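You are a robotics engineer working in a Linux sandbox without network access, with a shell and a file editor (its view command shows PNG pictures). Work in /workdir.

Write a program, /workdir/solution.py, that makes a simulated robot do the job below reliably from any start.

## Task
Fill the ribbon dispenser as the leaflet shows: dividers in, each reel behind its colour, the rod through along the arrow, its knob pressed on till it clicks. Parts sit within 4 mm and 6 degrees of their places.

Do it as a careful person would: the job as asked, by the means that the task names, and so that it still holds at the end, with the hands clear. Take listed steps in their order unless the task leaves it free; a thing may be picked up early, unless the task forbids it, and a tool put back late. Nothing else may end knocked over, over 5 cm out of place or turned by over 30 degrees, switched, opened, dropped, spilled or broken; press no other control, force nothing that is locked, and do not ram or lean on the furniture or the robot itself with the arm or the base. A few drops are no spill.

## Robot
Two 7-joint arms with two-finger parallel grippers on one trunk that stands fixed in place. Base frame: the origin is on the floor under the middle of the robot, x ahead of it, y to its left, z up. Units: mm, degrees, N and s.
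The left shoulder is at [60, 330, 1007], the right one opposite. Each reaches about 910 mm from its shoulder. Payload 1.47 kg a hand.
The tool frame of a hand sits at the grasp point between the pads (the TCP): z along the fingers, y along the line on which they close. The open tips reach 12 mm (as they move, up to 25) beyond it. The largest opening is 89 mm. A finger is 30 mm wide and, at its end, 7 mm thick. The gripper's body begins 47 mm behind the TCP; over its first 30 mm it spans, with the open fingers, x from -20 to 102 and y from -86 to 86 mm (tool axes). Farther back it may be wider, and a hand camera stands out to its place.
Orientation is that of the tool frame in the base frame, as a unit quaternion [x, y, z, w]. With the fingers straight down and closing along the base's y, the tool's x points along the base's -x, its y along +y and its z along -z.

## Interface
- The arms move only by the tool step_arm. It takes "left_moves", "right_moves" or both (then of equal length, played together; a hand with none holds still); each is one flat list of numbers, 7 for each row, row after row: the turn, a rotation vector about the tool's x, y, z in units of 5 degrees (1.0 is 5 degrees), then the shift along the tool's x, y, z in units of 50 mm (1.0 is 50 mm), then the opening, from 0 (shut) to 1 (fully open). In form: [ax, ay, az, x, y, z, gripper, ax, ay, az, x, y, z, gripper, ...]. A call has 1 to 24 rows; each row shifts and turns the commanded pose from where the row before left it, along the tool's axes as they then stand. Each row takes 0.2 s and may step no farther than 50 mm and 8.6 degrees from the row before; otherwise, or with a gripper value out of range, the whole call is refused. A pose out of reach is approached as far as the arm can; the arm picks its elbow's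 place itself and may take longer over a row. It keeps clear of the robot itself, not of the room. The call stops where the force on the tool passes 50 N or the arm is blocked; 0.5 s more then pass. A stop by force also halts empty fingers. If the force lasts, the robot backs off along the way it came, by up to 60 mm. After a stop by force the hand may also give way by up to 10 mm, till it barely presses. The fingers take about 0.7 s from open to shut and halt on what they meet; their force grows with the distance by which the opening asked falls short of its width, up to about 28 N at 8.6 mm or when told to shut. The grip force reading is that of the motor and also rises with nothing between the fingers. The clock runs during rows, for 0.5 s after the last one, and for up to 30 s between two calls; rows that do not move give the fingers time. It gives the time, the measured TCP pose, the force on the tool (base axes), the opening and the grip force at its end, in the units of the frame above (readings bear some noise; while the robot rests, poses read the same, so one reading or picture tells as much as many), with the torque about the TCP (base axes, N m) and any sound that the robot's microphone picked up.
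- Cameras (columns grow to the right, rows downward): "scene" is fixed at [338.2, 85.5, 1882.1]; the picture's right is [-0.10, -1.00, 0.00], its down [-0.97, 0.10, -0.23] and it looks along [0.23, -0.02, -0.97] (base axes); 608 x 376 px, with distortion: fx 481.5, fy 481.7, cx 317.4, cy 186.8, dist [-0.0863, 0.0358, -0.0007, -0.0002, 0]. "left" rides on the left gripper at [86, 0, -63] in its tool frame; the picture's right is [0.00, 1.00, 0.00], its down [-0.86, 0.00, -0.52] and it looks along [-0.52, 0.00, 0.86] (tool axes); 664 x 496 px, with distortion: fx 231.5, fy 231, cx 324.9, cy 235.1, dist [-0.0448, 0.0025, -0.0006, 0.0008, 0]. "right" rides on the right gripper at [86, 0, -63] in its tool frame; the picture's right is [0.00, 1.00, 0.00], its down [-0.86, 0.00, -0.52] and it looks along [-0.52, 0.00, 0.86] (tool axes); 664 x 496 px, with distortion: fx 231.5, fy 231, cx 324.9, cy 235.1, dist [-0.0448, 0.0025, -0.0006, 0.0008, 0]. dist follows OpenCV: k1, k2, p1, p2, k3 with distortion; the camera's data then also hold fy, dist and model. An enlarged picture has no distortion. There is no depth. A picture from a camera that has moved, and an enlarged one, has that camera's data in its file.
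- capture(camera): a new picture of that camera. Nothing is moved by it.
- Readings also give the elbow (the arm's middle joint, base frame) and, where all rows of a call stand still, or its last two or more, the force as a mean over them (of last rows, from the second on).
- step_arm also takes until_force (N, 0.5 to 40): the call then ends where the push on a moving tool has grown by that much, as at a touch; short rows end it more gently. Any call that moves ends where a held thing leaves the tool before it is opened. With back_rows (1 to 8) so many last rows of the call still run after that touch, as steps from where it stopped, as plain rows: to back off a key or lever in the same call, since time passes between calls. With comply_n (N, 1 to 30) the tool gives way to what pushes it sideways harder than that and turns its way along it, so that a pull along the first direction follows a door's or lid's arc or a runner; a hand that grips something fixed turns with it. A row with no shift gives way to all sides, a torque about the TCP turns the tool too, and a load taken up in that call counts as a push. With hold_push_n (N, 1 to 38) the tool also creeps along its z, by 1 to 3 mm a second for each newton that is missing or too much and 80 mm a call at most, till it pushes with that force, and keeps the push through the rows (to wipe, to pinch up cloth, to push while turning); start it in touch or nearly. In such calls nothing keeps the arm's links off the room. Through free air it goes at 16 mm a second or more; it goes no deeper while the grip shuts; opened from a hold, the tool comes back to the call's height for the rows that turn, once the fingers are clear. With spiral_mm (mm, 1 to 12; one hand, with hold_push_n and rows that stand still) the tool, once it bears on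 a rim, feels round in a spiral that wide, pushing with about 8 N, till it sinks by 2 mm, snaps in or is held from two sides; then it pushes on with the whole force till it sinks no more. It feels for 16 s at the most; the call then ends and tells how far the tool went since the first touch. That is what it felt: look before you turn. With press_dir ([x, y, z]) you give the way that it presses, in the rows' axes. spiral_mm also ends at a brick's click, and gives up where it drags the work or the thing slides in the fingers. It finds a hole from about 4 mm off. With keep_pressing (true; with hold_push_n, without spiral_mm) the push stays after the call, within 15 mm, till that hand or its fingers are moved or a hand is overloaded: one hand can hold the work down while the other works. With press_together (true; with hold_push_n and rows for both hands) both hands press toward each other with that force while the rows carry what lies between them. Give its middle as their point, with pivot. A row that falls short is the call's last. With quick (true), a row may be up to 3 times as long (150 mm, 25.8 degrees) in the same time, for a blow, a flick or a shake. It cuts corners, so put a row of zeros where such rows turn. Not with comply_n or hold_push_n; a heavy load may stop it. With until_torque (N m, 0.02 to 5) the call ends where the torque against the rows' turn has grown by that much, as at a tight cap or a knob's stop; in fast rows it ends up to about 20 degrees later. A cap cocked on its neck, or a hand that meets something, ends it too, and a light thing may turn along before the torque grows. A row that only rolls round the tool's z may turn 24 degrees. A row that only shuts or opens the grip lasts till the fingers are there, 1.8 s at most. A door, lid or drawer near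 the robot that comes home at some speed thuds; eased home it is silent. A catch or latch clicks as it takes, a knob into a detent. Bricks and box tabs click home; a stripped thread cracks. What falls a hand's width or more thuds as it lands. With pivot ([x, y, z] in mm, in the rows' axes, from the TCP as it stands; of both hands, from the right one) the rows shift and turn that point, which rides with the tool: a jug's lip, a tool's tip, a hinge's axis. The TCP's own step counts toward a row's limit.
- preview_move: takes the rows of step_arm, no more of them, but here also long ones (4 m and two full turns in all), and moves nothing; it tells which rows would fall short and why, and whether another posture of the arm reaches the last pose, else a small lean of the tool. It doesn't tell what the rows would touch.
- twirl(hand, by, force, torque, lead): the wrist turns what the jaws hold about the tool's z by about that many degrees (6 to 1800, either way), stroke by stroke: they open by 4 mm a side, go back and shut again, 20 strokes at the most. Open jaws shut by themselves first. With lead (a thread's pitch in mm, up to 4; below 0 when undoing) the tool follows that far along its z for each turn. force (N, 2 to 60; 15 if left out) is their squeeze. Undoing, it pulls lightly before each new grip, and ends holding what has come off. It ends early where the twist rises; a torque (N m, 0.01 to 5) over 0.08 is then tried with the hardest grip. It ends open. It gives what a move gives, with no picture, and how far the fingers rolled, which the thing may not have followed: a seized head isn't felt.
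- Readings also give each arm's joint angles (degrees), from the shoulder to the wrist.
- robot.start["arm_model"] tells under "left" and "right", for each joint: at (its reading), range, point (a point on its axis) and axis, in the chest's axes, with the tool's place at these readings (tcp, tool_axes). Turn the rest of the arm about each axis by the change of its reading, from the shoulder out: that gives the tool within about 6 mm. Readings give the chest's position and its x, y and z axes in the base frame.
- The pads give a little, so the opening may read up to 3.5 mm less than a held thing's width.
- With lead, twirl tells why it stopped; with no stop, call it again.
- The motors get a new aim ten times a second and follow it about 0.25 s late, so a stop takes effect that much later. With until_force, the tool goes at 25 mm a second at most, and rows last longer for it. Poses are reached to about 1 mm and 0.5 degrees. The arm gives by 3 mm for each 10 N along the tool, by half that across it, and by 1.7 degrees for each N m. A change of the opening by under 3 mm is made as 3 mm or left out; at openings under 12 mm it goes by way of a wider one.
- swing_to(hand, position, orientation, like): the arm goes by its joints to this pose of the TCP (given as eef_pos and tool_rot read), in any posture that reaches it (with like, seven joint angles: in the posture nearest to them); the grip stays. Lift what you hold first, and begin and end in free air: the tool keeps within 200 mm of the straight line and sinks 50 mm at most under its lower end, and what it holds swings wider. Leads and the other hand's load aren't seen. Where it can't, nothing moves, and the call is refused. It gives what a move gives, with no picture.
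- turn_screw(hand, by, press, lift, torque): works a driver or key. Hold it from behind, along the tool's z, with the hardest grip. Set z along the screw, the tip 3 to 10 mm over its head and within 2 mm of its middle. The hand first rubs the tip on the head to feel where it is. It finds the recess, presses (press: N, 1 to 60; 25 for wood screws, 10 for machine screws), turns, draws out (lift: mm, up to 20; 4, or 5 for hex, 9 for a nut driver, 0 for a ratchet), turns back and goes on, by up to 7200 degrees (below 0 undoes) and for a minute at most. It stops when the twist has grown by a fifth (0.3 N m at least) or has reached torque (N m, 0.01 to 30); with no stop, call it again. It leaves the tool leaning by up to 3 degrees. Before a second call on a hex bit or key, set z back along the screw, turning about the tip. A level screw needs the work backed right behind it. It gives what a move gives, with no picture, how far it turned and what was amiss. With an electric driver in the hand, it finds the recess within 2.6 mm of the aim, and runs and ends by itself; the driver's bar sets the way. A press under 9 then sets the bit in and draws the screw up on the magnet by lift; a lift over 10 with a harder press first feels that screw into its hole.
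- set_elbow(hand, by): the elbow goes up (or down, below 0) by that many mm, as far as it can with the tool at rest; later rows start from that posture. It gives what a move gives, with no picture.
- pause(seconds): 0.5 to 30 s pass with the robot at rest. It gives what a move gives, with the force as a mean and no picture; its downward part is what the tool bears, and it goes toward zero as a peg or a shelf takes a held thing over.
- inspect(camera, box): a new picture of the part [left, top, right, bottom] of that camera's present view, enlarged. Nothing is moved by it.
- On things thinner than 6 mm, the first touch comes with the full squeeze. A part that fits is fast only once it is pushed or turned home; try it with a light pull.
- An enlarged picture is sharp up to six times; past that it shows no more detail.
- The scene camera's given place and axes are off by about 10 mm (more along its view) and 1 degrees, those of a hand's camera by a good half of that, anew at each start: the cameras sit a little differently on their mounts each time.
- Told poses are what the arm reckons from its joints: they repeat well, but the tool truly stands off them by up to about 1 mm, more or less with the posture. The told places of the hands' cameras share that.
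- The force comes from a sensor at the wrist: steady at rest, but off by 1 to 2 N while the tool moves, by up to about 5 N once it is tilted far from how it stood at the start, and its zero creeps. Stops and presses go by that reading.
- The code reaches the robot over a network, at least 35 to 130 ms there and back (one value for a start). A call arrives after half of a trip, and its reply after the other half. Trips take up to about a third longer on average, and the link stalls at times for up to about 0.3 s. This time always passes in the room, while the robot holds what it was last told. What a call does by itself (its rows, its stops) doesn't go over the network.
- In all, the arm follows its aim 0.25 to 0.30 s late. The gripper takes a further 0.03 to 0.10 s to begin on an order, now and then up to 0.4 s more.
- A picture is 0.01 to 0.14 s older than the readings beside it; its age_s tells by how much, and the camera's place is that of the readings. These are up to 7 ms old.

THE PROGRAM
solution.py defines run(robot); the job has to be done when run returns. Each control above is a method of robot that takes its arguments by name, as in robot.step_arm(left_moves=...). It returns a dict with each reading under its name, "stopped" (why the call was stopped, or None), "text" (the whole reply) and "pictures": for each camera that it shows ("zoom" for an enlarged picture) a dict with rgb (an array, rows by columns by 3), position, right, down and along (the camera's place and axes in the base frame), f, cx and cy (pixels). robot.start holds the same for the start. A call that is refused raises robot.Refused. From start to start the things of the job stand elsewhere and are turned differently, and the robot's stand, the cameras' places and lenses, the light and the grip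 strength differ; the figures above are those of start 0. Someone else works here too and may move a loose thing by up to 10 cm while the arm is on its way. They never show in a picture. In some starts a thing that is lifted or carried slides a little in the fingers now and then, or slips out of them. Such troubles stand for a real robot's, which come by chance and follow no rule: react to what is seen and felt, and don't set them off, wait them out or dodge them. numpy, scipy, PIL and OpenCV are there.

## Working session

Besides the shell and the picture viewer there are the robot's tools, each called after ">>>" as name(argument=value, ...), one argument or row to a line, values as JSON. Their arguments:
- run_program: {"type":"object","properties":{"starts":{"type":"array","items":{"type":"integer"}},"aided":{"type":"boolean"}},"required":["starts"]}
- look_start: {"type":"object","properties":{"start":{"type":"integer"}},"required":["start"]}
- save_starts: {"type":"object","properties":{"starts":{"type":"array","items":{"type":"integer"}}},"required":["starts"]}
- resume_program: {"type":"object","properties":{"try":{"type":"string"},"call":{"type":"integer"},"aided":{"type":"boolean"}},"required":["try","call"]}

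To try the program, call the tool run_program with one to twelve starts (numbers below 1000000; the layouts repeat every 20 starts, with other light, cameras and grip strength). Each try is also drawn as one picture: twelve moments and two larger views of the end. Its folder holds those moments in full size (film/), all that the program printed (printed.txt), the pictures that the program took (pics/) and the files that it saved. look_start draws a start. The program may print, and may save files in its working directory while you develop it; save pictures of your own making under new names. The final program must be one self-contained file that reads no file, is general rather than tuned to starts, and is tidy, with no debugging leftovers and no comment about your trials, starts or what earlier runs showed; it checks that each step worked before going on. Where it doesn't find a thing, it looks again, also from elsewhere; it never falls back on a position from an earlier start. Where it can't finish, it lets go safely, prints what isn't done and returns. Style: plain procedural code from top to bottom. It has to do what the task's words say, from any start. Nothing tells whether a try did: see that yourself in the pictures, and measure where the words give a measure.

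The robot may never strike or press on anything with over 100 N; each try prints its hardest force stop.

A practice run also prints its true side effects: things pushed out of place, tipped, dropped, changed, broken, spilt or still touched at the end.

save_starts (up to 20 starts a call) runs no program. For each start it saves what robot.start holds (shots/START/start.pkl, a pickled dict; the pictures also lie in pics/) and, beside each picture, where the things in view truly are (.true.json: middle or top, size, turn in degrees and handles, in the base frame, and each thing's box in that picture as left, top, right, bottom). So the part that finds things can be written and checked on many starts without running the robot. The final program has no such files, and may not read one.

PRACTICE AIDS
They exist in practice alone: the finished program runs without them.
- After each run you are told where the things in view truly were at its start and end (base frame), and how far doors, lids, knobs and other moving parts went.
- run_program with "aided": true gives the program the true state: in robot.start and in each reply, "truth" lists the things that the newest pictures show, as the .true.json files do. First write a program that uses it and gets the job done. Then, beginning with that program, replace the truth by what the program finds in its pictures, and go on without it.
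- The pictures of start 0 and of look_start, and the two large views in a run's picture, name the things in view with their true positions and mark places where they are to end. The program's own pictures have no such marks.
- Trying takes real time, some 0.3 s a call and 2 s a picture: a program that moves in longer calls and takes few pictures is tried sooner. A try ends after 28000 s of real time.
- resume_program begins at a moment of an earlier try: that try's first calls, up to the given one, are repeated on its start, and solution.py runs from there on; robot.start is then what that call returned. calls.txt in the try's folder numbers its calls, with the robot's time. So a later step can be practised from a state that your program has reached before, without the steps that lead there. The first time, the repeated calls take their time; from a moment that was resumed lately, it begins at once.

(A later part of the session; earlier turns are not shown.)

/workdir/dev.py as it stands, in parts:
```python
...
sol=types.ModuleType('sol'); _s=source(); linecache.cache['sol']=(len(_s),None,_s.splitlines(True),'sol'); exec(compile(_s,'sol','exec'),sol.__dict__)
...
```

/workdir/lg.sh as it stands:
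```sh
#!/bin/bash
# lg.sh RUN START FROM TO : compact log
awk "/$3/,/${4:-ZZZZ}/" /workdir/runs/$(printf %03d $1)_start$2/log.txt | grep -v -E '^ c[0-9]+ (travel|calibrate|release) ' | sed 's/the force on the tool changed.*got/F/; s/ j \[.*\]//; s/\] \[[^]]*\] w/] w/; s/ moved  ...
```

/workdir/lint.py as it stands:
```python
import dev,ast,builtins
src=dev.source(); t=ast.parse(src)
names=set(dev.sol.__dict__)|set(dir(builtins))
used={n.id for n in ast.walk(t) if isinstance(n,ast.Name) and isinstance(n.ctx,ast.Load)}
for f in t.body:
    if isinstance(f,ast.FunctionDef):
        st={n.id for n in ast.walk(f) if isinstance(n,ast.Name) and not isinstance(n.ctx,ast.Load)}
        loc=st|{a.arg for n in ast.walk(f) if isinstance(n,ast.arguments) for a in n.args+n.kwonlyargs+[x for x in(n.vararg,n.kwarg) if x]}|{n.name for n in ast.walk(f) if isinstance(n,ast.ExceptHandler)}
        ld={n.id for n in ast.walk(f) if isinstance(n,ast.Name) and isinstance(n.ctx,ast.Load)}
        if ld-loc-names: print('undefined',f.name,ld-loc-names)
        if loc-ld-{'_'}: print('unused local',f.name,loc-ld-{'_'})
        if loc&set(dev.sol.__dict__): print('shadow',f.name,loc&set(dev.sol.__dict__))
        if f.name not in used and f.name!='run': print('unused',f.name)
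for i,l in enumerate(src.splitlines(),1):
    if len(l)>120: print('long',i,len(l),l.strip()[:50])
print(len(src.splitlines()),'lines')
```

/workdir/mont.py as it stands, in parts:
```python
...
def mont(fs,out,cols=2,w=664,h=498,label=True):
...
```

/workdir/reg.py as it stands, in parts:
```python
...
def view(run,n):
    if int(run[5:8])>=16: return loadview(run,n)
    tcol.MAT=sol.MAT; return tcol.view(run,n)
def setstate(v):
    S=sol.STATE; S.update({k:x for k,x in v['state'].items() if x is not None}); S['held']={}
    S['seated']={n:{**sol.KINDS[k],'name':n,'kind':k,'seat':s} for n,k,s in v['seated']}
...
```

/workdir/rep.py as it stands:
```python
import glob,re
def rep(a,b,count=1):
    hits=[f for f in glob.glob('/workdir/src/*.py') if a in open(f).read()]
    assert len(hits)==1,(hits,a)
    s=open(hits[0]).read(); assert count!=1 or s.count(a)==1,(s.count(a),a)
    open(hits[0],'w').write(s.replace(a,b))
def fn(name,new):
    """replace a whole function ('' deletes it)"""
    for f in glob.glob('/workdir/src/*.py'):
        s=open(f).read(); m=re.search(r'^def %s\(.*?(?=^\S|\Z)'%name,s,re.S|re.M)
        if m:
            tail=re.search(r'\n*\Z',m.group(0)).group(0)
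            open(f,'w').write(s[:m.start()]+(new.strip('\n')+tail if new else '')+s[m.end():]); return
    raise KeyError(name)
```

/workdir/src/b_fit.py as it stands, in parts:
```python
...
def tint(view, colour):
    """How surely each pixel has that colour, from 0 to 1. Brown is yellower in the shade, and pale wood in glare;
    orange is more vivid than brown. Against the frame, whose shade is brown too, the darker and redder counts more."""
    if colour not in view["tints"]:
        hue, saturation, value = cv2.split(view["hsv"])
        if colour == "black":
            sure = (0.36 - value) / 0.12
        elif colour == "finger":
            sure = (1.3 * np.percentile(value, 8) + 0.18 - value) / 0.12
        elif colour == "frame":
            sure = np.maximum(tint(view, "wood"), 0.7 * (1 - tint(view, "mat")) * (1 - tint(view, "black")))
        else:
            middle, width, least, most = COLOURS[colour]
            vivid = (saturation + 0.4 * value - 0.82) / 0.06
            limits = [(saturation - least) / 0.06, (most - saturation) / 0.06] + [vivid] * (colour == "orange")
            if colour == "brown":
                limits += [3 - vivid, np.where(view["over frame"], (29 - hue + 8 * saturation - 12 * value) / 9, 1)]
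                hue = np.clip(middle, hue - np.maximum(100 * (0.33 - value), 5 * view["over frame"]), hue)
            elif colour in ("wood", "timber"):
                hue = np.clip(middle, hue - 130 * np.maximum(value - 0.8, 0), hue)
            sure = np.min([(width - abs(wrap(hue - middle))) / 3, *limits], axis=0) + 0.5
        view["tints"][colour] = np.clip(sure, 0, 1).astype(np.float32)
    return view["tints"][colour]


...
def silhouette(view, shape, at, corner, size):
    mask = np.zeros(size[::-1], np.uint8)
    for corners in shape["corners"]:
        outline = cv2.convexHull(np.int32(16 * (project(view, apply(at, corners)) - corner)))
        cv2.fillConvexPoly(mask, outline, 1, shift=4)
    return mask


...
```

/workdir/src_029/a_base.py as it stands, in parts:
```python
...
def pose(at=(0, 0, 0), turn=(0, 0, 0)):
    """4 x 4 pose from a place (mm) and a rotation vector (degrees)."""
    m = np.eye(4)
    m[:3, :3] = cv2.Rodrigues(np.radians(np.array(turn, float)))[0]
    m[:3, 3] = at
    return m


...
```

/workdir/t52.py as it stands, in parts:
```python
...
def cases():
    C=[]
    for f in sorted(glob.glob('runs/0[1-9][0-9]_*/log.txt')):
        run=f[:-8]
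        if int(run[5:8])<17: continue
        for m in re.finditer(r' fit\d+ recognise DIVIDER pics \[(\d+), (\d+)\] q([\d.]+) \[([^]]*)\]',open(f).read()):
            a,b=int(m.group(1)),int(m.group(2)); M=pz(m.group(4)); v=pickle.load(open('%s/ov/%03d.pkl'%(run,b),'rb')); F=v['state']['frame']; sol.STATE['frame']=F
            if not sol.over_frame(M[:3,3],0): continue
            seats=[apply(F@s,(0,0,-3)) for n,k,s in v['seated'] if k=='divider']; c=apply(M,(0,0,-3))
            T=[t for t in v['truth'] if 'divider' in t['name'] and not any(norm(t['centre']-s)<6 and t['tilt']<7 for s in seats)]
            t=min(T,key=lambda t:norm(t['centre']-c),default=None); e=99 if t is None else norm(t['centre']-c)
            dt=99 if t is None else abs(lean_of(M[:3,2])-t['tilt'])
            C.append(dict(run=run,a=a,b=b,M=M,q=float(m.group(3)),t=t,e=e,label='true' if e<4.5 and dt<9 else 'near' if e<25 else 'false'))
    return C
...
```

```bash
cd /workdir && cp -r src src_032; grep -E "^>> (take|put|make|nudge|insert)|^<< (find|check)|INJECT|PRINT|TRUE.*(divider|frame|rod)|recognise" runs/032_start143/log.txt | sed -n '/INJECT/,$p' | sed -E 's/moved \[[^]]*\]//; s/ribbon //; s/\.0\b//g; s/recognise DIVIDER pics//' | awk '!/^ fit/ || /vs truth \[ *-?[0-9]?[0-9](\.[0-9]*)? +-?[0-9]?[0-9](\.[0-9]*)? /' | cut -c1-120 | head -120
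```

```text
INJECT divider carry 139
PRINT Trouble: the divider 2 slipped out.
   TRUE 147 divider [485, -166, 781] -90 19 was [ 490. -204.  773.]
<< check 1 0.93/3.1 0.16/0.6
>> insert_divider divider 2
 fit28  [153] q0.73 [494 -166.6 786.3|162.3 19.1 97.6]  vs truth [7.9 0.2 8. ] yaw -90 tilt 19
 fit29  [153, 155] q0.86 [483.7 -167.4 781.6|0.1 0.1 92.7]  vs truth [-1.3 -1.4 -2.4] yaw -90 tilt 19
<< find [483.7 -167.4 781.6|0.1 0.1 92.7]
>> take left divider 2
PRINT Trouble: the divider 2 is not where it was.
<< check 1 0.93/3.1 0.18/0.6
>> insert_divider divider 2
 fit32  [173] q0.99 [485.8 -166.1 783.2|-16.7 0.3 -89.3]  vs truth [-0.1 -0.1 -0.7] yaw -90 tilt 19
 fit33  [173, 175] q1.04 [485.7 -166.1 783.7|-19.3 -0 -89.7]  vs truth [-0.3 -0.1 -0.1] yaw -90 tilt 19
<< find [485.7 -166.1 783.7|-19.3 -0 -89.7]
>> take left divider 2
>> put_down left
   TRUE 193 divider [597, -36, 763] -90 0 was [637.  84. 768.]
 fit36  [194] q1.10 [637 83.8 770.9|-0.1 0.1 89.8]  vs truth [ 0.  -0.2 -0.1] yaw -90 tilt 0
 fit37  [194, 196] q1.05 [637.3 83.9 770|-0.1 0.2 89.9]  vs truth [ 0.3 -0.1 -1. ] yaw -90 tilt 0
<< find [637.3 83.9 770|-0.1 0.2 89.9]
>> take left divider 2
INJECT divider carry 205
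PRINT Trouble: the divider 2 slipped out.
   TRUE 213 divider [489, -166, 773] -90 0 was [ 485. -166.  781.]
<< check 1 0.93/3 0.75/0.6
>> insert_divider divider 2
 fit40  [219] q1.02 [492.2 -163.7 785.5|-0.1 -0.1 90.5]  vs truth [3.3 2.3 9.5] yaw -90 tilt 0
 fit41  [219, 221] q1.11 [488.3 -165.9 776|-0 0 90]  vs truth [-0.7  0.1 -0. ] yaw -90 tilt 0
<< find [488.3 -165.9 776|-0 0 90]
>> take left divider 2
>> put_down left
   TRUE 241 divider [596, -100, 763] -30 0 was [597. -36. 763.]
 fit43  [242] q1.10 [635.7 226.9 771.3|-0 -0 89.8]  vs truth [-1.3 -1.1  0.3] yaw -90 tilt 0
 fit44  [242, 244] q1.05 [636.2 228.4 769.6|0.1 -0.1 89.8]  vs truth [-0.9  0.4 -1.4] yaw -90 tilt 0
<< find [636.2 228.4 769.6|0.1 -0.1 89.8]
>> take left divider 2
   TRUE 256 divider [491, -165, 854] -90 0 was [ 491. -203.  854.]
   TRUE 261 divider [489, -165, 802] -90 0 was [ 485. -166.  781.]
<< check 1 0.92/3.1 0.88/3.5
<< check 2 0.94/0.2 0.87/0.7
>> insert_divider divider 3
 fit54  [286] q1.03 [636.8 275.8 771.3|0 -0 89.8]  vs truth [-0.2 -0.2  0.3] yaw -90 tilt 0
 fit55  [286, 288] q1.02 [637.3 276.2 769.9|-0.2 0 89.7]  vs truth [ 0.3  0.2 -1.1] yaw -90 tilt 0
<< find [637.3 276.2 769.9|-0.2 0 89.7]
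>> take left divider 3
   TRUE 298 divider [490, -129, 853] -90 0 was [ 491. -165.  854.]
   TRUE 303 divider [490, -128, 801] -90 0 was [ 489. -165.  802.]
   TRUE 317 divider [490, -127, 773] -90 0 was [ 490. -128.  801.]
<< check 3 0.93/3.1 0.87/3.5 0.96/0.5
>> insert_divider divider 4
 fit66  [327] q1.10 [596.7 -36 766.8|-0 0 90.3]  vs truth [-0.3 -0.   0.8] yaw -90 tilt 0
 fit67  [327, 329] q1.10 [596.8 -36.5 766.2|-0.2 0 90.5]  vs truth [-0.2 -0.5  0.2] yaw -90 tilt 0
<< find [596.8 -36.5 766.2|-0.2 0 90.5]
>> take left divider 4
   TRUE 338 divider [490, -89, 853] -90 0 was [ 490. -129.  853.]
   TRUE 343 divider [490, -89, 800] -90 0 was [ 490. -128.  801.]
   TRUE 357 divider [489, -89, 773] -90 0 was [490. -89. 800.]
<< check 4 0.92/3 0.86/3.5 0.94/0.4 0.92/0.3
>> insert_divider divider 5
PRINT Trouble: the divider 5 is not to be found.
<< check 4 0.92/3.1 0.86/3.6 0.95/0.4 0.95/0.3 0.00/0.8
>> insert_divider divider 5
PRINT Trouble: the divider 5 is not to be found.
<< check 4 0.93/3.1 0.87/3.6 0.94/0.4 0.94/0.3 0.00/0.9
>> insert_divider divider 5
PRINT Trouble: the divider 5 is not to be found.
<< check 4 0.93/3.1 0.87/3.6 0.97/0.4 0.81/0.3 0.00/1
>> insert_divider divider 5
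 fit179  [776] q1.10 [596.2 -99.4 766.6|0 0.1 150.1]  vs truth [0.2 0.6 0.6] yaw -30 tilt 0
 fit180  [776, 778] q1.10 [596.6 -99.9 765.4|0.2 0.1 150]  vs truth [ 0.6  0.1 -0.6] yaw -30 tilt 0
<< find [596.6 -99.9 765.4|0.2 0.1 150]
>> take left divider 5
   TRUE 789 divider [489, -51, 853] 90 0 was [490. -89. 853.]
   TRUE 794 divider [489, -52, 801] 90 1 was [490. -89. 800.]
   TRUE 808 divider [489, -51, 773] 90 0 was [489. -52. 801.]
<< check 5 0.93/3.1 0.87/3.5 0.95/0.4 0.92/0.3 0.86/0.1
```

```bash
cd /workdir && W=170 ./lg.sh 32 145 '>> move_frame' '>> insert_div' | head -40
```

```text
>> move_frame
>> workplace
>> survey
<< [('front', 289), ('back', 660), ('wall', 536), ('end', -787)]
<< workplace [494.8 -122.0 775.9|0.0 0.0 -90.0]
 fit11 locate_frame:move_frame FRAME pics [67] q0.82 [460.7 -109.3 775.9|0.1 0.0 -173.4] vs [-0.3 -0.3 -0.1] yaw -173.0 tilt 0
 c68 move_frame r: [ 460.1 -109.9 817.7] h7 err [-0.63 -0.59 -0.62] w 88.7 F [-0.2, -0.1, -0.3] 
 c69 move_frame r: [ 461.3 -109.2 768.4] h7 err [0.57 0.11 0.08] w 88.7 F [-0.2, -0.2, 0.0] 
 c70 move_frame r: [ 462.9 -107.6 775. ] h6 w 9.6 F [-2.1, 0.0, 10.1] STOP
>> let_go
PRINT Trouble: the fingers did not shut on the frame.
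>> find frame
 TRUE 78 dispenser frame [514.0, -135.0, 768.0] -173.0 0 was [ 461. -109. 768.]
 fit12 recognise FRAME pics [79] q1.07 [515.0 -135.0 776.6|-0.2 -0.0 6.5] vs [ 1. -0. 0.6] yaw -173.0 tilt 0
 c80 find r: [ 388.7 -230. 928.1] h0 err [-0.3 0.01 -1.82] w 88.7 F [-0.4, -0.1, 0.1] 
 fit13 recognise FRAME pics [79, 81] q1.08 [515.0 -134.9 776.7|-0.1 -0.1 6.6] vs [1. 0.1 0.7] yaw -173.0 tilt 0
<< find [515.0 -134.9 776.7|-0.1 -0.1 6.6]
>> move_frame
>> workplace
>> survey
<< [('front', 289), ('back', 660), ('wall', 536), ('end', -791)]
<< workplace [494.8 -122.0 775.9|0.0 0.0 -90.0]
 fit14 locate_frame:move_frame FRAME pics [94] q0.98 [514.8 -134.8 775.6|-0.0 0.1 -173.3] vs [ 0.8 0.2 -0.4] yaw -173.0 tilt 0
 c95 move_frame r: [ 514.9 -135. 818. ] h7 err [ 0.06 -0.25 -0. ] w 88.7 F [-0.2, 0.0, 0.2] 
 c96 move_frame r: [ 515.3 -135. 768.3] h7 err [ 0.46 -0.25 0.3 ] w 88.7 F [-0.3, 0.0, 0.3] 
 c97 move_frame r: [ 515.4 -135. 768.4] h7 w 73.9 F [-0.9, -0.1, -0.3] 
 c98 move_frame r: [ 494.6 -122.1 786.6] h90 err [-0.23 -0.1 -0.4 ] w 73.9 F [-0.5, 0.1, -2.2] 
 c99 move_frame r: [ 494.2 -121.9 768.5] h90 err [-0.63 0.1 1.19] w 73.9 F [-0.4, 0.6, 0.5] 
 TRUE 107 dispenser frame [494.0, -123.0, 768.0] -90.0 0 was [ 514. -135. 768.]
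 fit15 locate_frame:overview FRAME pics [107] q0.98 [493.9 -123.8 776.1|-0.0 0.0 -89.8] vs [-0.1 -0.8 0.1] yaw -90.0 tilt 0
>> insert_divider divider 1
```

```bash
cd /workdir && cat t51.py; awk '/>> insert_divider divider 5/{n++} n==1' runs/032_start143/log.txt | grep -E "recognise|travel [lr]: \[.*10[12][0-9]" | sed -E 's/moved.*//; s/ err.*//; s/recognise DIVIDER pics//' | cut -c1-100 | head -60
```

```text
from reg import *
run=sys.argv[1]; lo,hi=int(sys.argv[2]),int(sys.argv[3]); ims=[]
for f in sorted(glob.glob(run+'/ov/*.pkl'),key=lambda f:int(f.split('/')[-1][:-4])):
    n=int(f.split('/')[-1][:-4])
    if lo<=n<=hi:
        v=view(run,n)
        if v['f']<500:
            setstate(v); part=part_of('divider x',v['camera'][1,3]-70); part['taken']=True
            G=sol.guesses(v,part); print(n,v['hand'],v['camera'][:3,3].round(),[g[0][:3,3].round().tolist() for g in G])
            a=overlay(v,[(part['shape'],g[0]) for g in G[:4]]); cv2.putText(a,str(n),(5,20),0,.7,(0,255,255),2); ims.append(a)
mont(ims[:6],'my/a1.png',3,464,348)
 c359 travel l: [ 509.2  202.3 1019.9] h-0
 fit76  [361] q0.50 [476.9 140.5 771.6|-76.9 24.9 95.3] 
 fit77  [361, 363] q0.29 [491.5 128.0 787.3|81.6 30.5 -0.8] 
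 c365 travel l: [ 508.9  202.  1020.7] h0
 c368 travel l: [ 508.6   31.6 1020.4] h-0
 fit78  [370] q0.56 [490.3 150.6 777.5|75.3 0.8 174.7] 
 fit79  [370, 372] q0.33 [490.1 149.7 781.4|75.7 1.7 178.8] 
 c374 travel l: [ 509.    32.1 1020.2] h-0
 c377 travel l: [ 509.   372.3 1020.4] h0
 fit80  [379] q0.40 [490.8 142.0 787.2|54.9 27.7 -9.8] 
 fit81  [380] q0.49 [558.7 315.5 782.6|51.6 18.3 -61.0] 
 fit82  [380, 382] q0.41 [529.5 307.7 766.9|91.1 2.5 -90.4] 
 c384 travel l: [ 508.8  371.5 1020.3] h-0
 c389 travel r: [ 508.4 -137.8 1020.5] h-0
 fit83  [391] q0.45 [483.5 137.5 772.4|-151.8 41.6 -152.4] 
 fit84  [392] q0.28 [499.0 -425.9 740.0|-54.6 89.9 39.3] 
 c396 travel l: [ 508.2  405.8 1020.6] h0
 fit85  [398] q0.40 [487.7 134.8 774.8|50.8 27.8 -10.2] 
 fit86  [399] q0.44 [525.5 310.3 782.8|0.2 0.0 85.3] 
 c403 travel r: [ 509.  -308.8 1020.5] h-0
 fit87  [405] q0.43 [515.7 -394.2 776.8|70.0 -13.6 -87.9] 
 c407 travel r: [ 508.9 -477.7 1020.8] h-0
 fit88  [409] q0.59 [535.7 -391.1 778.5|-64.7 8.2 -0.1] 
 fit89  [409, 411] q0.47 [507.9 -381.3 796.8|103.6 14.0 -0.6] 
 c413 travel r: [ 508.6 -478.2 1020.6] h-0
 c418 travel l: [ 438.6  202.2 1020.5] h-0
 fit90  [420] q0.44 [486.5 125.2 770.9|-81.6 14.5 -177.2] 
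 c422 travel l: [ 438.8   31.9 1020.8] h-0
 fit91  [424] q0.55 [484.3 151.1 773.2|-73.3 17.3 4.4] 
 fit92  [424, 426] q0.43 [488.8 144.5 797.4|73.9 11.7 170.3] 
 c428 travel l: [ 438.8   31.9 1020.3] h0
 c431 travel l: [ 439.1  371.9 1020.4] h0
 fit93  [433] q0.37 [486.1 138.3 770.8|-122.3 -19.5 -2.9] 
 fit94  [434] q0.40 [541.5 286.1 777.1|-10.2 -32.1 4.8] 
 c437 travel r: [ 439.  -137.8 1020.5] h-0
 fit95  [439] q0.41 [486.6 143.0 779.3|51.6 9.8 169.8] 
 fit96  [440] q0.41 [507.8 -390.3 763.1|88.7 35.7 89.5] 
 c443 travel l: [ 439.3  406.4 1020.6] h0
 fit97  [445] q0.35 [485.2 141.2 785.0|51.0 14.7 -9.3] 
 c448 travel r: [ 439.6 -308.5 1020.7] h0
 fit98  [450] q0.33 [504.4 -420.6 745.5|27.5 90.0 119.1] 
 c452 travel r: [ 438.9 -478.2 1020.4] h0
 fit99  [454] q0.47 [504.7 -423.5 776.3|90.0 9.5 -91.4] 
 fit100  [454, 456] q0.28 [502.1 -420.7 767.8|164.2 89.9 74.4] 
 c458 travel r: [ 438.6 -478.7 1020.4] h-0
```

```bash
cd /workdir && python3 t51.py runs/032_start143 360 404
```

```text
360 left [ 572.  200. 1096.] [[484.0, 141.0, 772.0]]
366 left [ 572.  200. 1096.] [[498.0, 142.0, 772.0]]
369 left [ 572.   29. 1096.] [[480.0, 138.0, 774.0]]
375 left [ 572.   30. 1096.] [[480.0, 138.0, 774.0]]
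378 left [ 572.  370. 1096.] [[540.0, 310.0, 774.0], [487.0, 153.0, 772.0]]
385 left [ 572.  369. 1096.] [[554.0, 308.0, 772.0], [486.0, 154.0, 772.0]]
390 right [ 579. -141. 1101.] [[518.0, -391.0, 767.0], [491.0, 132.0, 769.0]]
397 left [ 571.  403. 1096.] [[548.0, 298.0, 772.0], [490.0, 154.0, 768.0]]
404 right [ 580. -312. 1100.] [[507.0, -422.0, 745.0]]
```

View /workdir/my/a1.png

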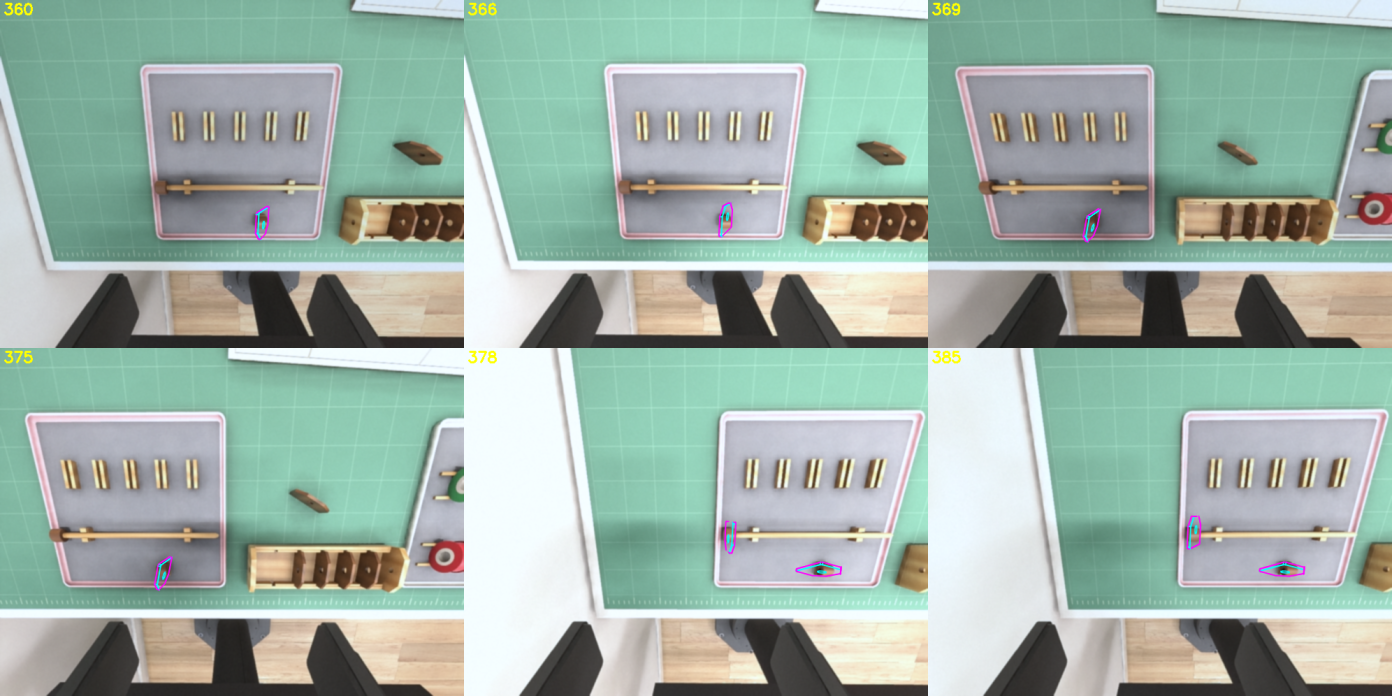

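```bash
cd /workdir && cat > t59.py <<'E'
from reg import *
run='runs/032_start143'
M=pose((596.6,-99.9,765.4),(0,0,150))
ims=[]
for n in (360,369,390,423):
    v=view(run,n); m=sol.silhouette(v,DIVIDER,M,0,v['size'])>0; m=cv2.erode(np.uint8(m),np.ones((3,3)))>0
    h=v['hsv'][m]; print(n,m.sum(),'hue',np.percentile(h[:,0],[10,50,90]),'sat',np.percentile(h[:,1],[10,50,90]),'val',np.percentile(h[:,2],[10,50,90]),'tint',tint(v,'brown')[m].mean())
    S=sol.silhouette(v,DIVIDER,v['state']['frame']@pose((-38,0,0)),0,v['size'])>0; h=v['hsv'][cv2.erode(np.uint8(S),np.ones((3,3)))>0]
    if len(h): print('   seated hue',np.percentile(h[:,0],[10,50,90]),'sat',np.percentile(h[:,1],[10,50,90]),'val',np.percentile(h[:,2],[10,50,90]))
    y,x=np.argwhere(m).mean(0).astype(int); c=np.clip(v['rgb'],0,255).astype(np.uint8)[max(y-50,0):y+50,max(x-50,0):x+50,::-1]
    t=np.uint8(255*tint(v,'brown'))[max(y-50,0):y+50,max(x-50,0):x+50]; ims+=[c,cv2.cvtColor(t,cv2.COLOR_GRAY2BGR)]
mont(ims,'my/a1.png',4,250,250)
E
python3 t59.py
```

```text
360 1377 hue [27.34 34.   59.7 ] sat [0.23 0.39 0.45] val [0.26 0.33 0.48] tint 0.12699884
   seated hue [23.47 24.62 28.17] sat [0.39 0.61 0.64] val [0.26 0.32 0.53]
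369 738 hue [26.99 37.95 72.32] sat [0.2  0.31 0.39] val [0.29 0.37 0.59] tint 0.12024686
   seated hue [23.38 25.58 27.42] sat [0.31 0.54 0.57] val [0.3  0.35 0.62]
390 152 hue [26.73 29.29 37.22] sat [0.21 0.26 0.38] val [0.37 0.5  0.61] tint 0.26147264
   seated hue [23.7  26.8  29.44] sat [0.32 0.49 0.53] val [0.28 0.33 0.51]
423 1160 hue [27.22 33.29 50.11] sat [0.26 0.39 0.45] val [0.3  0.38 0.59] tint 0.11851153
   seated hue [23.16 25.57 27.57] sat [0.32 0.54 0.57] val [0.38 0.44 0.74]
```

View /workdir/my/a1.png

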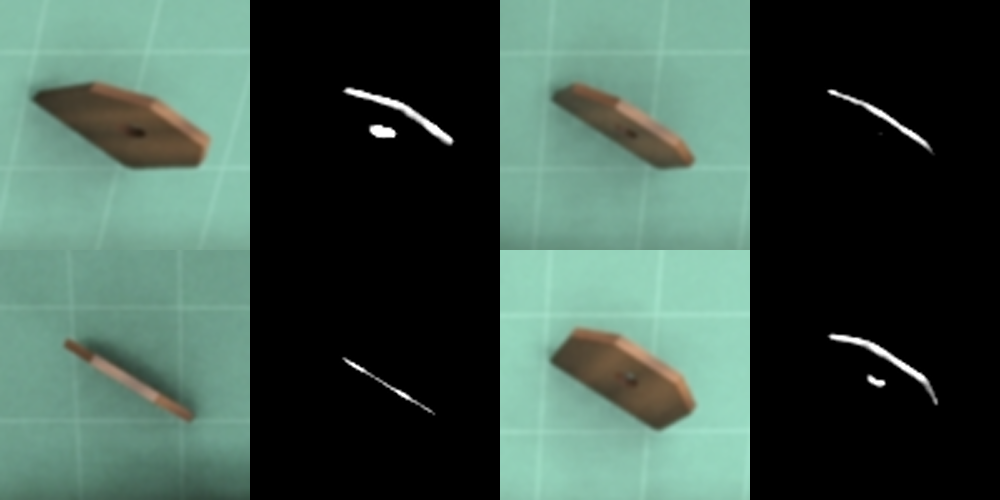

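```bash
cd /workdir && python3 - <<'E'
from rep import *
rep('''                hue = np.clip(middle, hue - np.maximum(100 * (0.33 - value), 5 * view["over frame"]), hue)''','''                amid = cv2.blur(tint(view, "mat"), (int(view["f"] / 4),) * 2) * np.clip(5.5 - 10 * value, 0, 1)
                shade = np.maximum(100 * (0.33 - value), np.where(view["over frame"], 5, 28 * amid))
                hue = np.clip(middle, hue - shade, hue)''')
rep('''Brown is yellower in the shade, and pale wood in glare;
    orange is more vivid than brown. Against the frame, whose shade is brown too, the darker and redder counts more."""''','''Brown is yellower in the shade or amid the green mat,
    and pale wood in glare; orange is more vivid than brown. Against the frame, whose shade is brown too, the darker
    and redder counts more."""''')
E
python3 lint.py; python3 t59.py; cat t47.py; python3 t51.py runs/032_start143 360 404;  python3 t51.py runs/030_start137 311 395
```

```text
1628 lines
360 1377 hue [27.34 34.   59.7 ] sat [0.23 0.39 0.45] val [0.26 0.33 0.48] tint 0.8381932
   seated hue [23.47 24.62 28.17] sat [0.39 0.61 0.64] val [0.26 0.32 0.53]
369 738 hue [26.99 37.95 72.32] sat [0.2  0.31 0.39] val [0.29 0.37 0.59] tint 0.69130445
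   seated hue [23.38 25.58 27.42] sat [0.31 0.54 0.57] val [0.3  0.35 0.62]
390 152 hue [26.73 29.29 37.22] sat [0.21 0.26 0.38] val [0.37 0.5  0.61] tint 0.8328847
   seated hue [23.7  26.8  29.44] sat [0.32 0.49 0.53] val [0.28 0.33 0.51]
423 1160 hue [27.22 33.29 50.11] sat [0.26 0.39 0.45] val [0.3  0.38 0.59] tint 0.8330233
   seated hue [23.16 25.57 27.57] sat [0.32 0.54 0.57] val [0.38 0.44 0.74]
"""full replay of the first step of each find of brown things: is the best guess a true part, and how well does it score"""
from reg import *
def one(run):
    out=[]; L=open(run+'/log.txt').read()
    for name,body in re.findall(r'>> find ((?:divider|knob|rod)[a-z 0-9]*)\n(.*?)(?=\n>>|\n<< find)',L,re.S):
        if name[-1] in '24': continue
        m=re.search(r'recognise \w+ pics \[(\d+), (\d+)\] q\S+ \[(.*?)\|[^\n]*\Z',body)
        if not m: continue
        a,b=int(m.group(1)),int(m.group(2)); p=np.array(m.group(3).split(),float)
        try: v0,v1,v2=(view(run,n) for n in (a-1,a,b))
        except FileNotFoundError: continue
        if v0['f']>500: continue
        setstate(v0); part=part_of(name,0); part['near']=p[:2]; G=sol.guesses(v0,part)
        if not G: out.append((run[5:],name,a,9,0,0,99)); continue
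        k=min(range(len(G)),key=lambda k:norm(G[k][0][:2,3]-p[:2]))
        A,q1=sol.recognise([v1],part,G[k]); B,q2=sol.recognise([v1,v2],part,[A]+G[k]); e=error(v2,part,B) or (50,0)
        out.append((run[5:],name,a,k,q1,q2,e[0]))
    return out
if __name__=='__main__':
    runs=sorted(glob.glob('runs/025_*')+glob.glob('runs/024_start1[01][0-35-9]')+glob.glob('runs/023_start10[0-379]'))
    R=[r for o in Pool(2).map(one,runs,1) for r in o]
    for kind in('divider','knob','rod'):
        A=np.array([r[3:] for r in R if kind in r[1]]); print(kind,len(A),'rank,q1,q2,err'); print(np.percentile(A,[0,5,50,95,100],axis=0).T)
    for r in R:
        if r[3]>0 or r[4]<.55 or r[5]<.72 or r[6]>3: print(*r[:3],np.round(r[3:],2))
360 left [ 572.  200. 1096.] [[484.0, 141.0, 772.0], [599.0, -95.0, 769.0], [546.0, 308.0, 772.0]]
366 left [ 572.  200. 1096.] [[498.0, 142.0, 772.0], [599.0, -94.0, 769.0], [547.0, 310.0, 772.0]]
369 left [ 572.   29. 1096.] [[596.0, -99.0, 768.0], [480.0, 138.0, 774.0], [548.0, 298.0, 774.0]]
375 left [ 572.   30. 1096.] [[598.0, -97.0, 768.0], [480.0, 138.0, 774.0]]
378 left [ 572.  370. 1096.] [[540.0, 310.0, 774.0], [487.0, 153.0, 772.0]]
385 left [ 572.  369. 1096.] [[554.0, 308.0, 772.0], [486.0, 154.0, 772.0]]
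390 right [ 579. -141. 1101.] [[596.0, -100.0, 769.0], [518.0, -391.0, 767.0], [488.0, 130.0, 769.0]]
397 left [ 571.  403. 1096.] [[548.0, 298.0, 772.0], [490.0, 154.0, 768.0]]
404 right [ 580. -312. 1100.] [[507.0, -422.0, 745.0], [597.0, -99.0, 768.0]]Traceback (most recent call last):
  File "/workdir/t51.py", line 9, in <module>
    G=sol.guesses(v,part); print(n,v['hand'],v['camera'][:3,3].round(),[g[0][:3,3].round().tolist() for g in G])
  File "sol", line 778, in guesses
    if STATE["front"] < x < STATE["back"] + 20 and STATE["end"] < y < STATE["wall"]:
                                                   ~~~~~^^^^^^^
KeyError: 'end'
```

View /workdir/my/a1.png

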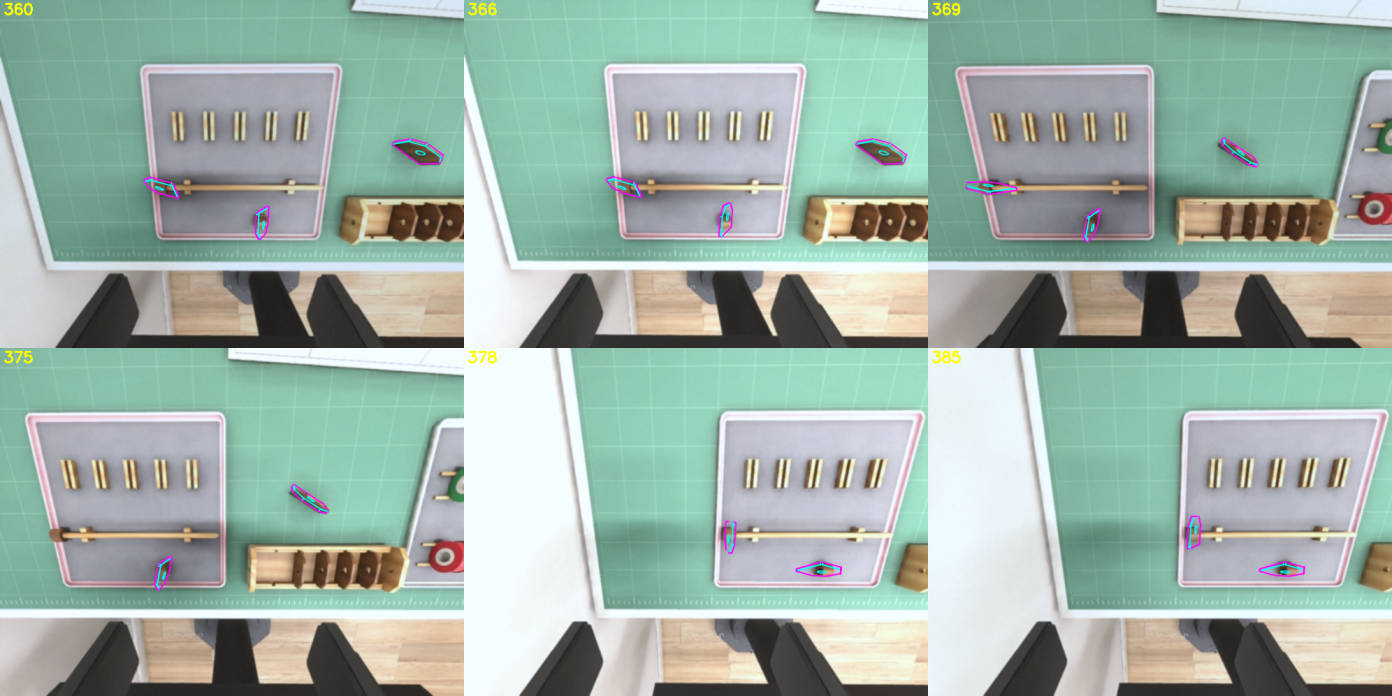

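```bash
cd /workdir && sed -i "s/S=sol.STATE; S.update/S=sol.STATE; S['end']=-800; S.update/" reg.py && python3 t51.py runs/030_start137 311 395 | cut -c1-150; time python3 t47.py; python3 t34.py
```

```text
311 left [ 626.  399. 1111.] [[690.0, 279.0, 764.0], [662.0, 380.0, 770.0], [599.0, 296.0, 773.0], [541.0, 151.0, 768.0]]
324 left [596. -81. 964.] [[536.0, -135.0, 764.0], [544.0, -142.0, 759.0], [552.0, -176.0, 773.0], [469.0, -91.0, 759.0], [478.0, -80.0, 759.0], [445.
329 left [597. -80. 909.] [[542.0, -134.0, 770.0], [541.0, -135.0, 770.0], [530.0, -89.0, 746.0], [530.0, -250.0, 773.0], [456.0, -2.0, 767.0]]
331 right [ 536. -249.  935.] [[565.0, -33.0, 770.0], [510.0, -54.0, 770.0], [564.0, -32.0, 770.0], [679.0, 63.0, 759.0]]
343 left [ 537.    3. 1024.] [[539.0, -81.0, 770.0], [538.0, -137.0, 768.0], [536.0, -137.0, 768.0]]
346 left [ 625.  209. 1111.] [[537.0, 144.0, 775.0], [596.0, 240.0, 775.0], [592.0, 294.0, 773.0], [661.0, 381.0, 770.0]]
354 left [ 625.  210. 1111.] [[535.0, 141.0, 773.0], [595.0, 286.0, 770.0], [659.0, 377.0, 770.0]]
357 left [ 625.   39. 1111.] [[537.0, -135.0, 773.0], [526.0, 135.0, 775.0], [658.0, 382.0, 770.0], [592.0, 289.0, 770.0]]
363 left [ 625.   39. 1112.] [[538.0, -135.0, 773.0], [519.0, -43.0, 768.0], [526.0, 134.0, 775.0], [658.0, 382.0, 770.0], [593.0, 288.0, 770.0]]
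369 left [ 625.   39. 1111.] [[539.0, -135.0, 773.0], [515.0, -41.0, 763.0], [527.0, 134.0, 775.0], [659.0, 381.0, 770.0]]
372 left [ 625.  380. 1112.] [[598.0, 293.0, 773.0], [661.0, 378.0, 770.0], [539.0, 151.0, 773.0]]
378 left [ 625.  380. 1111.] [[600.0, 293.0, 773.0], [661.0, 378.0, 770.0], [540.0, 152.0, 773.0]]
384 left [ 625.  380. 1112.] [[661.0, 377.0, 770.0], [599.0, 294.0, 773.0], [539.0, 152.0, 773.0]]
389 right [ 628. -125. 1093.] [[539.0, -175.0, 768.0], [539.0, -141.0, 759.0], [538.0, 129.0, 768.0]]
395 right [ 628. -126. 1094.] [[539.0, -175.0, 768.0], [539.0, -140.0, 759.0], [540.0, 137.0, 770.0]]
divider 58 rank,q1,q2,err
[[ 0.    0.    0.    0.    0.  ]
 [ 0.97  0.99  1.06  1.1   1.1 ]
 [ 0.92  0.99  1.06  1.09  1.1 ]
 [ 0.41  0.59  1.12  2.53 84.07]]
knob 46 rank,q1,q2,err
[[0.   0.   0.   0.   0.  ]
 [0.74 0.77 0.9  1.1  1.1 ]
 [0.72 0.81 0.94 1.08 1.08]
 [0.13 0.44 0.96 1.96 2.13]]
rod 39 rank,q1,q2,err
[[0.   0.   0.   0.   0.  ]
 [0.94 0.95 0.99 1.01 1.02]
 [0.8  0.86 0.93 0.97 0.97]
 [0.15 0.3  1.1  1.74 1.96]]
024_start110 knob 489 [0.   0.8  0.72 0.57]
024_start112 divider 3 152 [0.   1.06 1.03 3.7 ]
025_start117 divider 3 194 [ 0.    1.04  0.97 84.07]
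no guess runs/015_start14 168
no guess runs/015_start14 181
no guess runs/018_start1 133
015_start14 168 q1 0.85 q2 0.81 e 6.0 tilt 0/90 5s BAD
015_start14 181 q1 0.97 q2 0.79 e 6.3 tilt 0/90 5s BAD
018_start10 126 q1 0.59 q2 0.55 e 8.5 tilt 0/13 6s BAD
30 cases 3 bad
real	3m23.220s
user	6m28.267s
sys	0m1.637s
```

```bash
cd /workdir && echo '{"seed":21,"divider":0.05,"reel":0.15,"rod":0.4,"knob":0.45,"lift":0.6,"carry":1,"end":0.4,"max":1}' > inject.json
```

```text
(no output)
```

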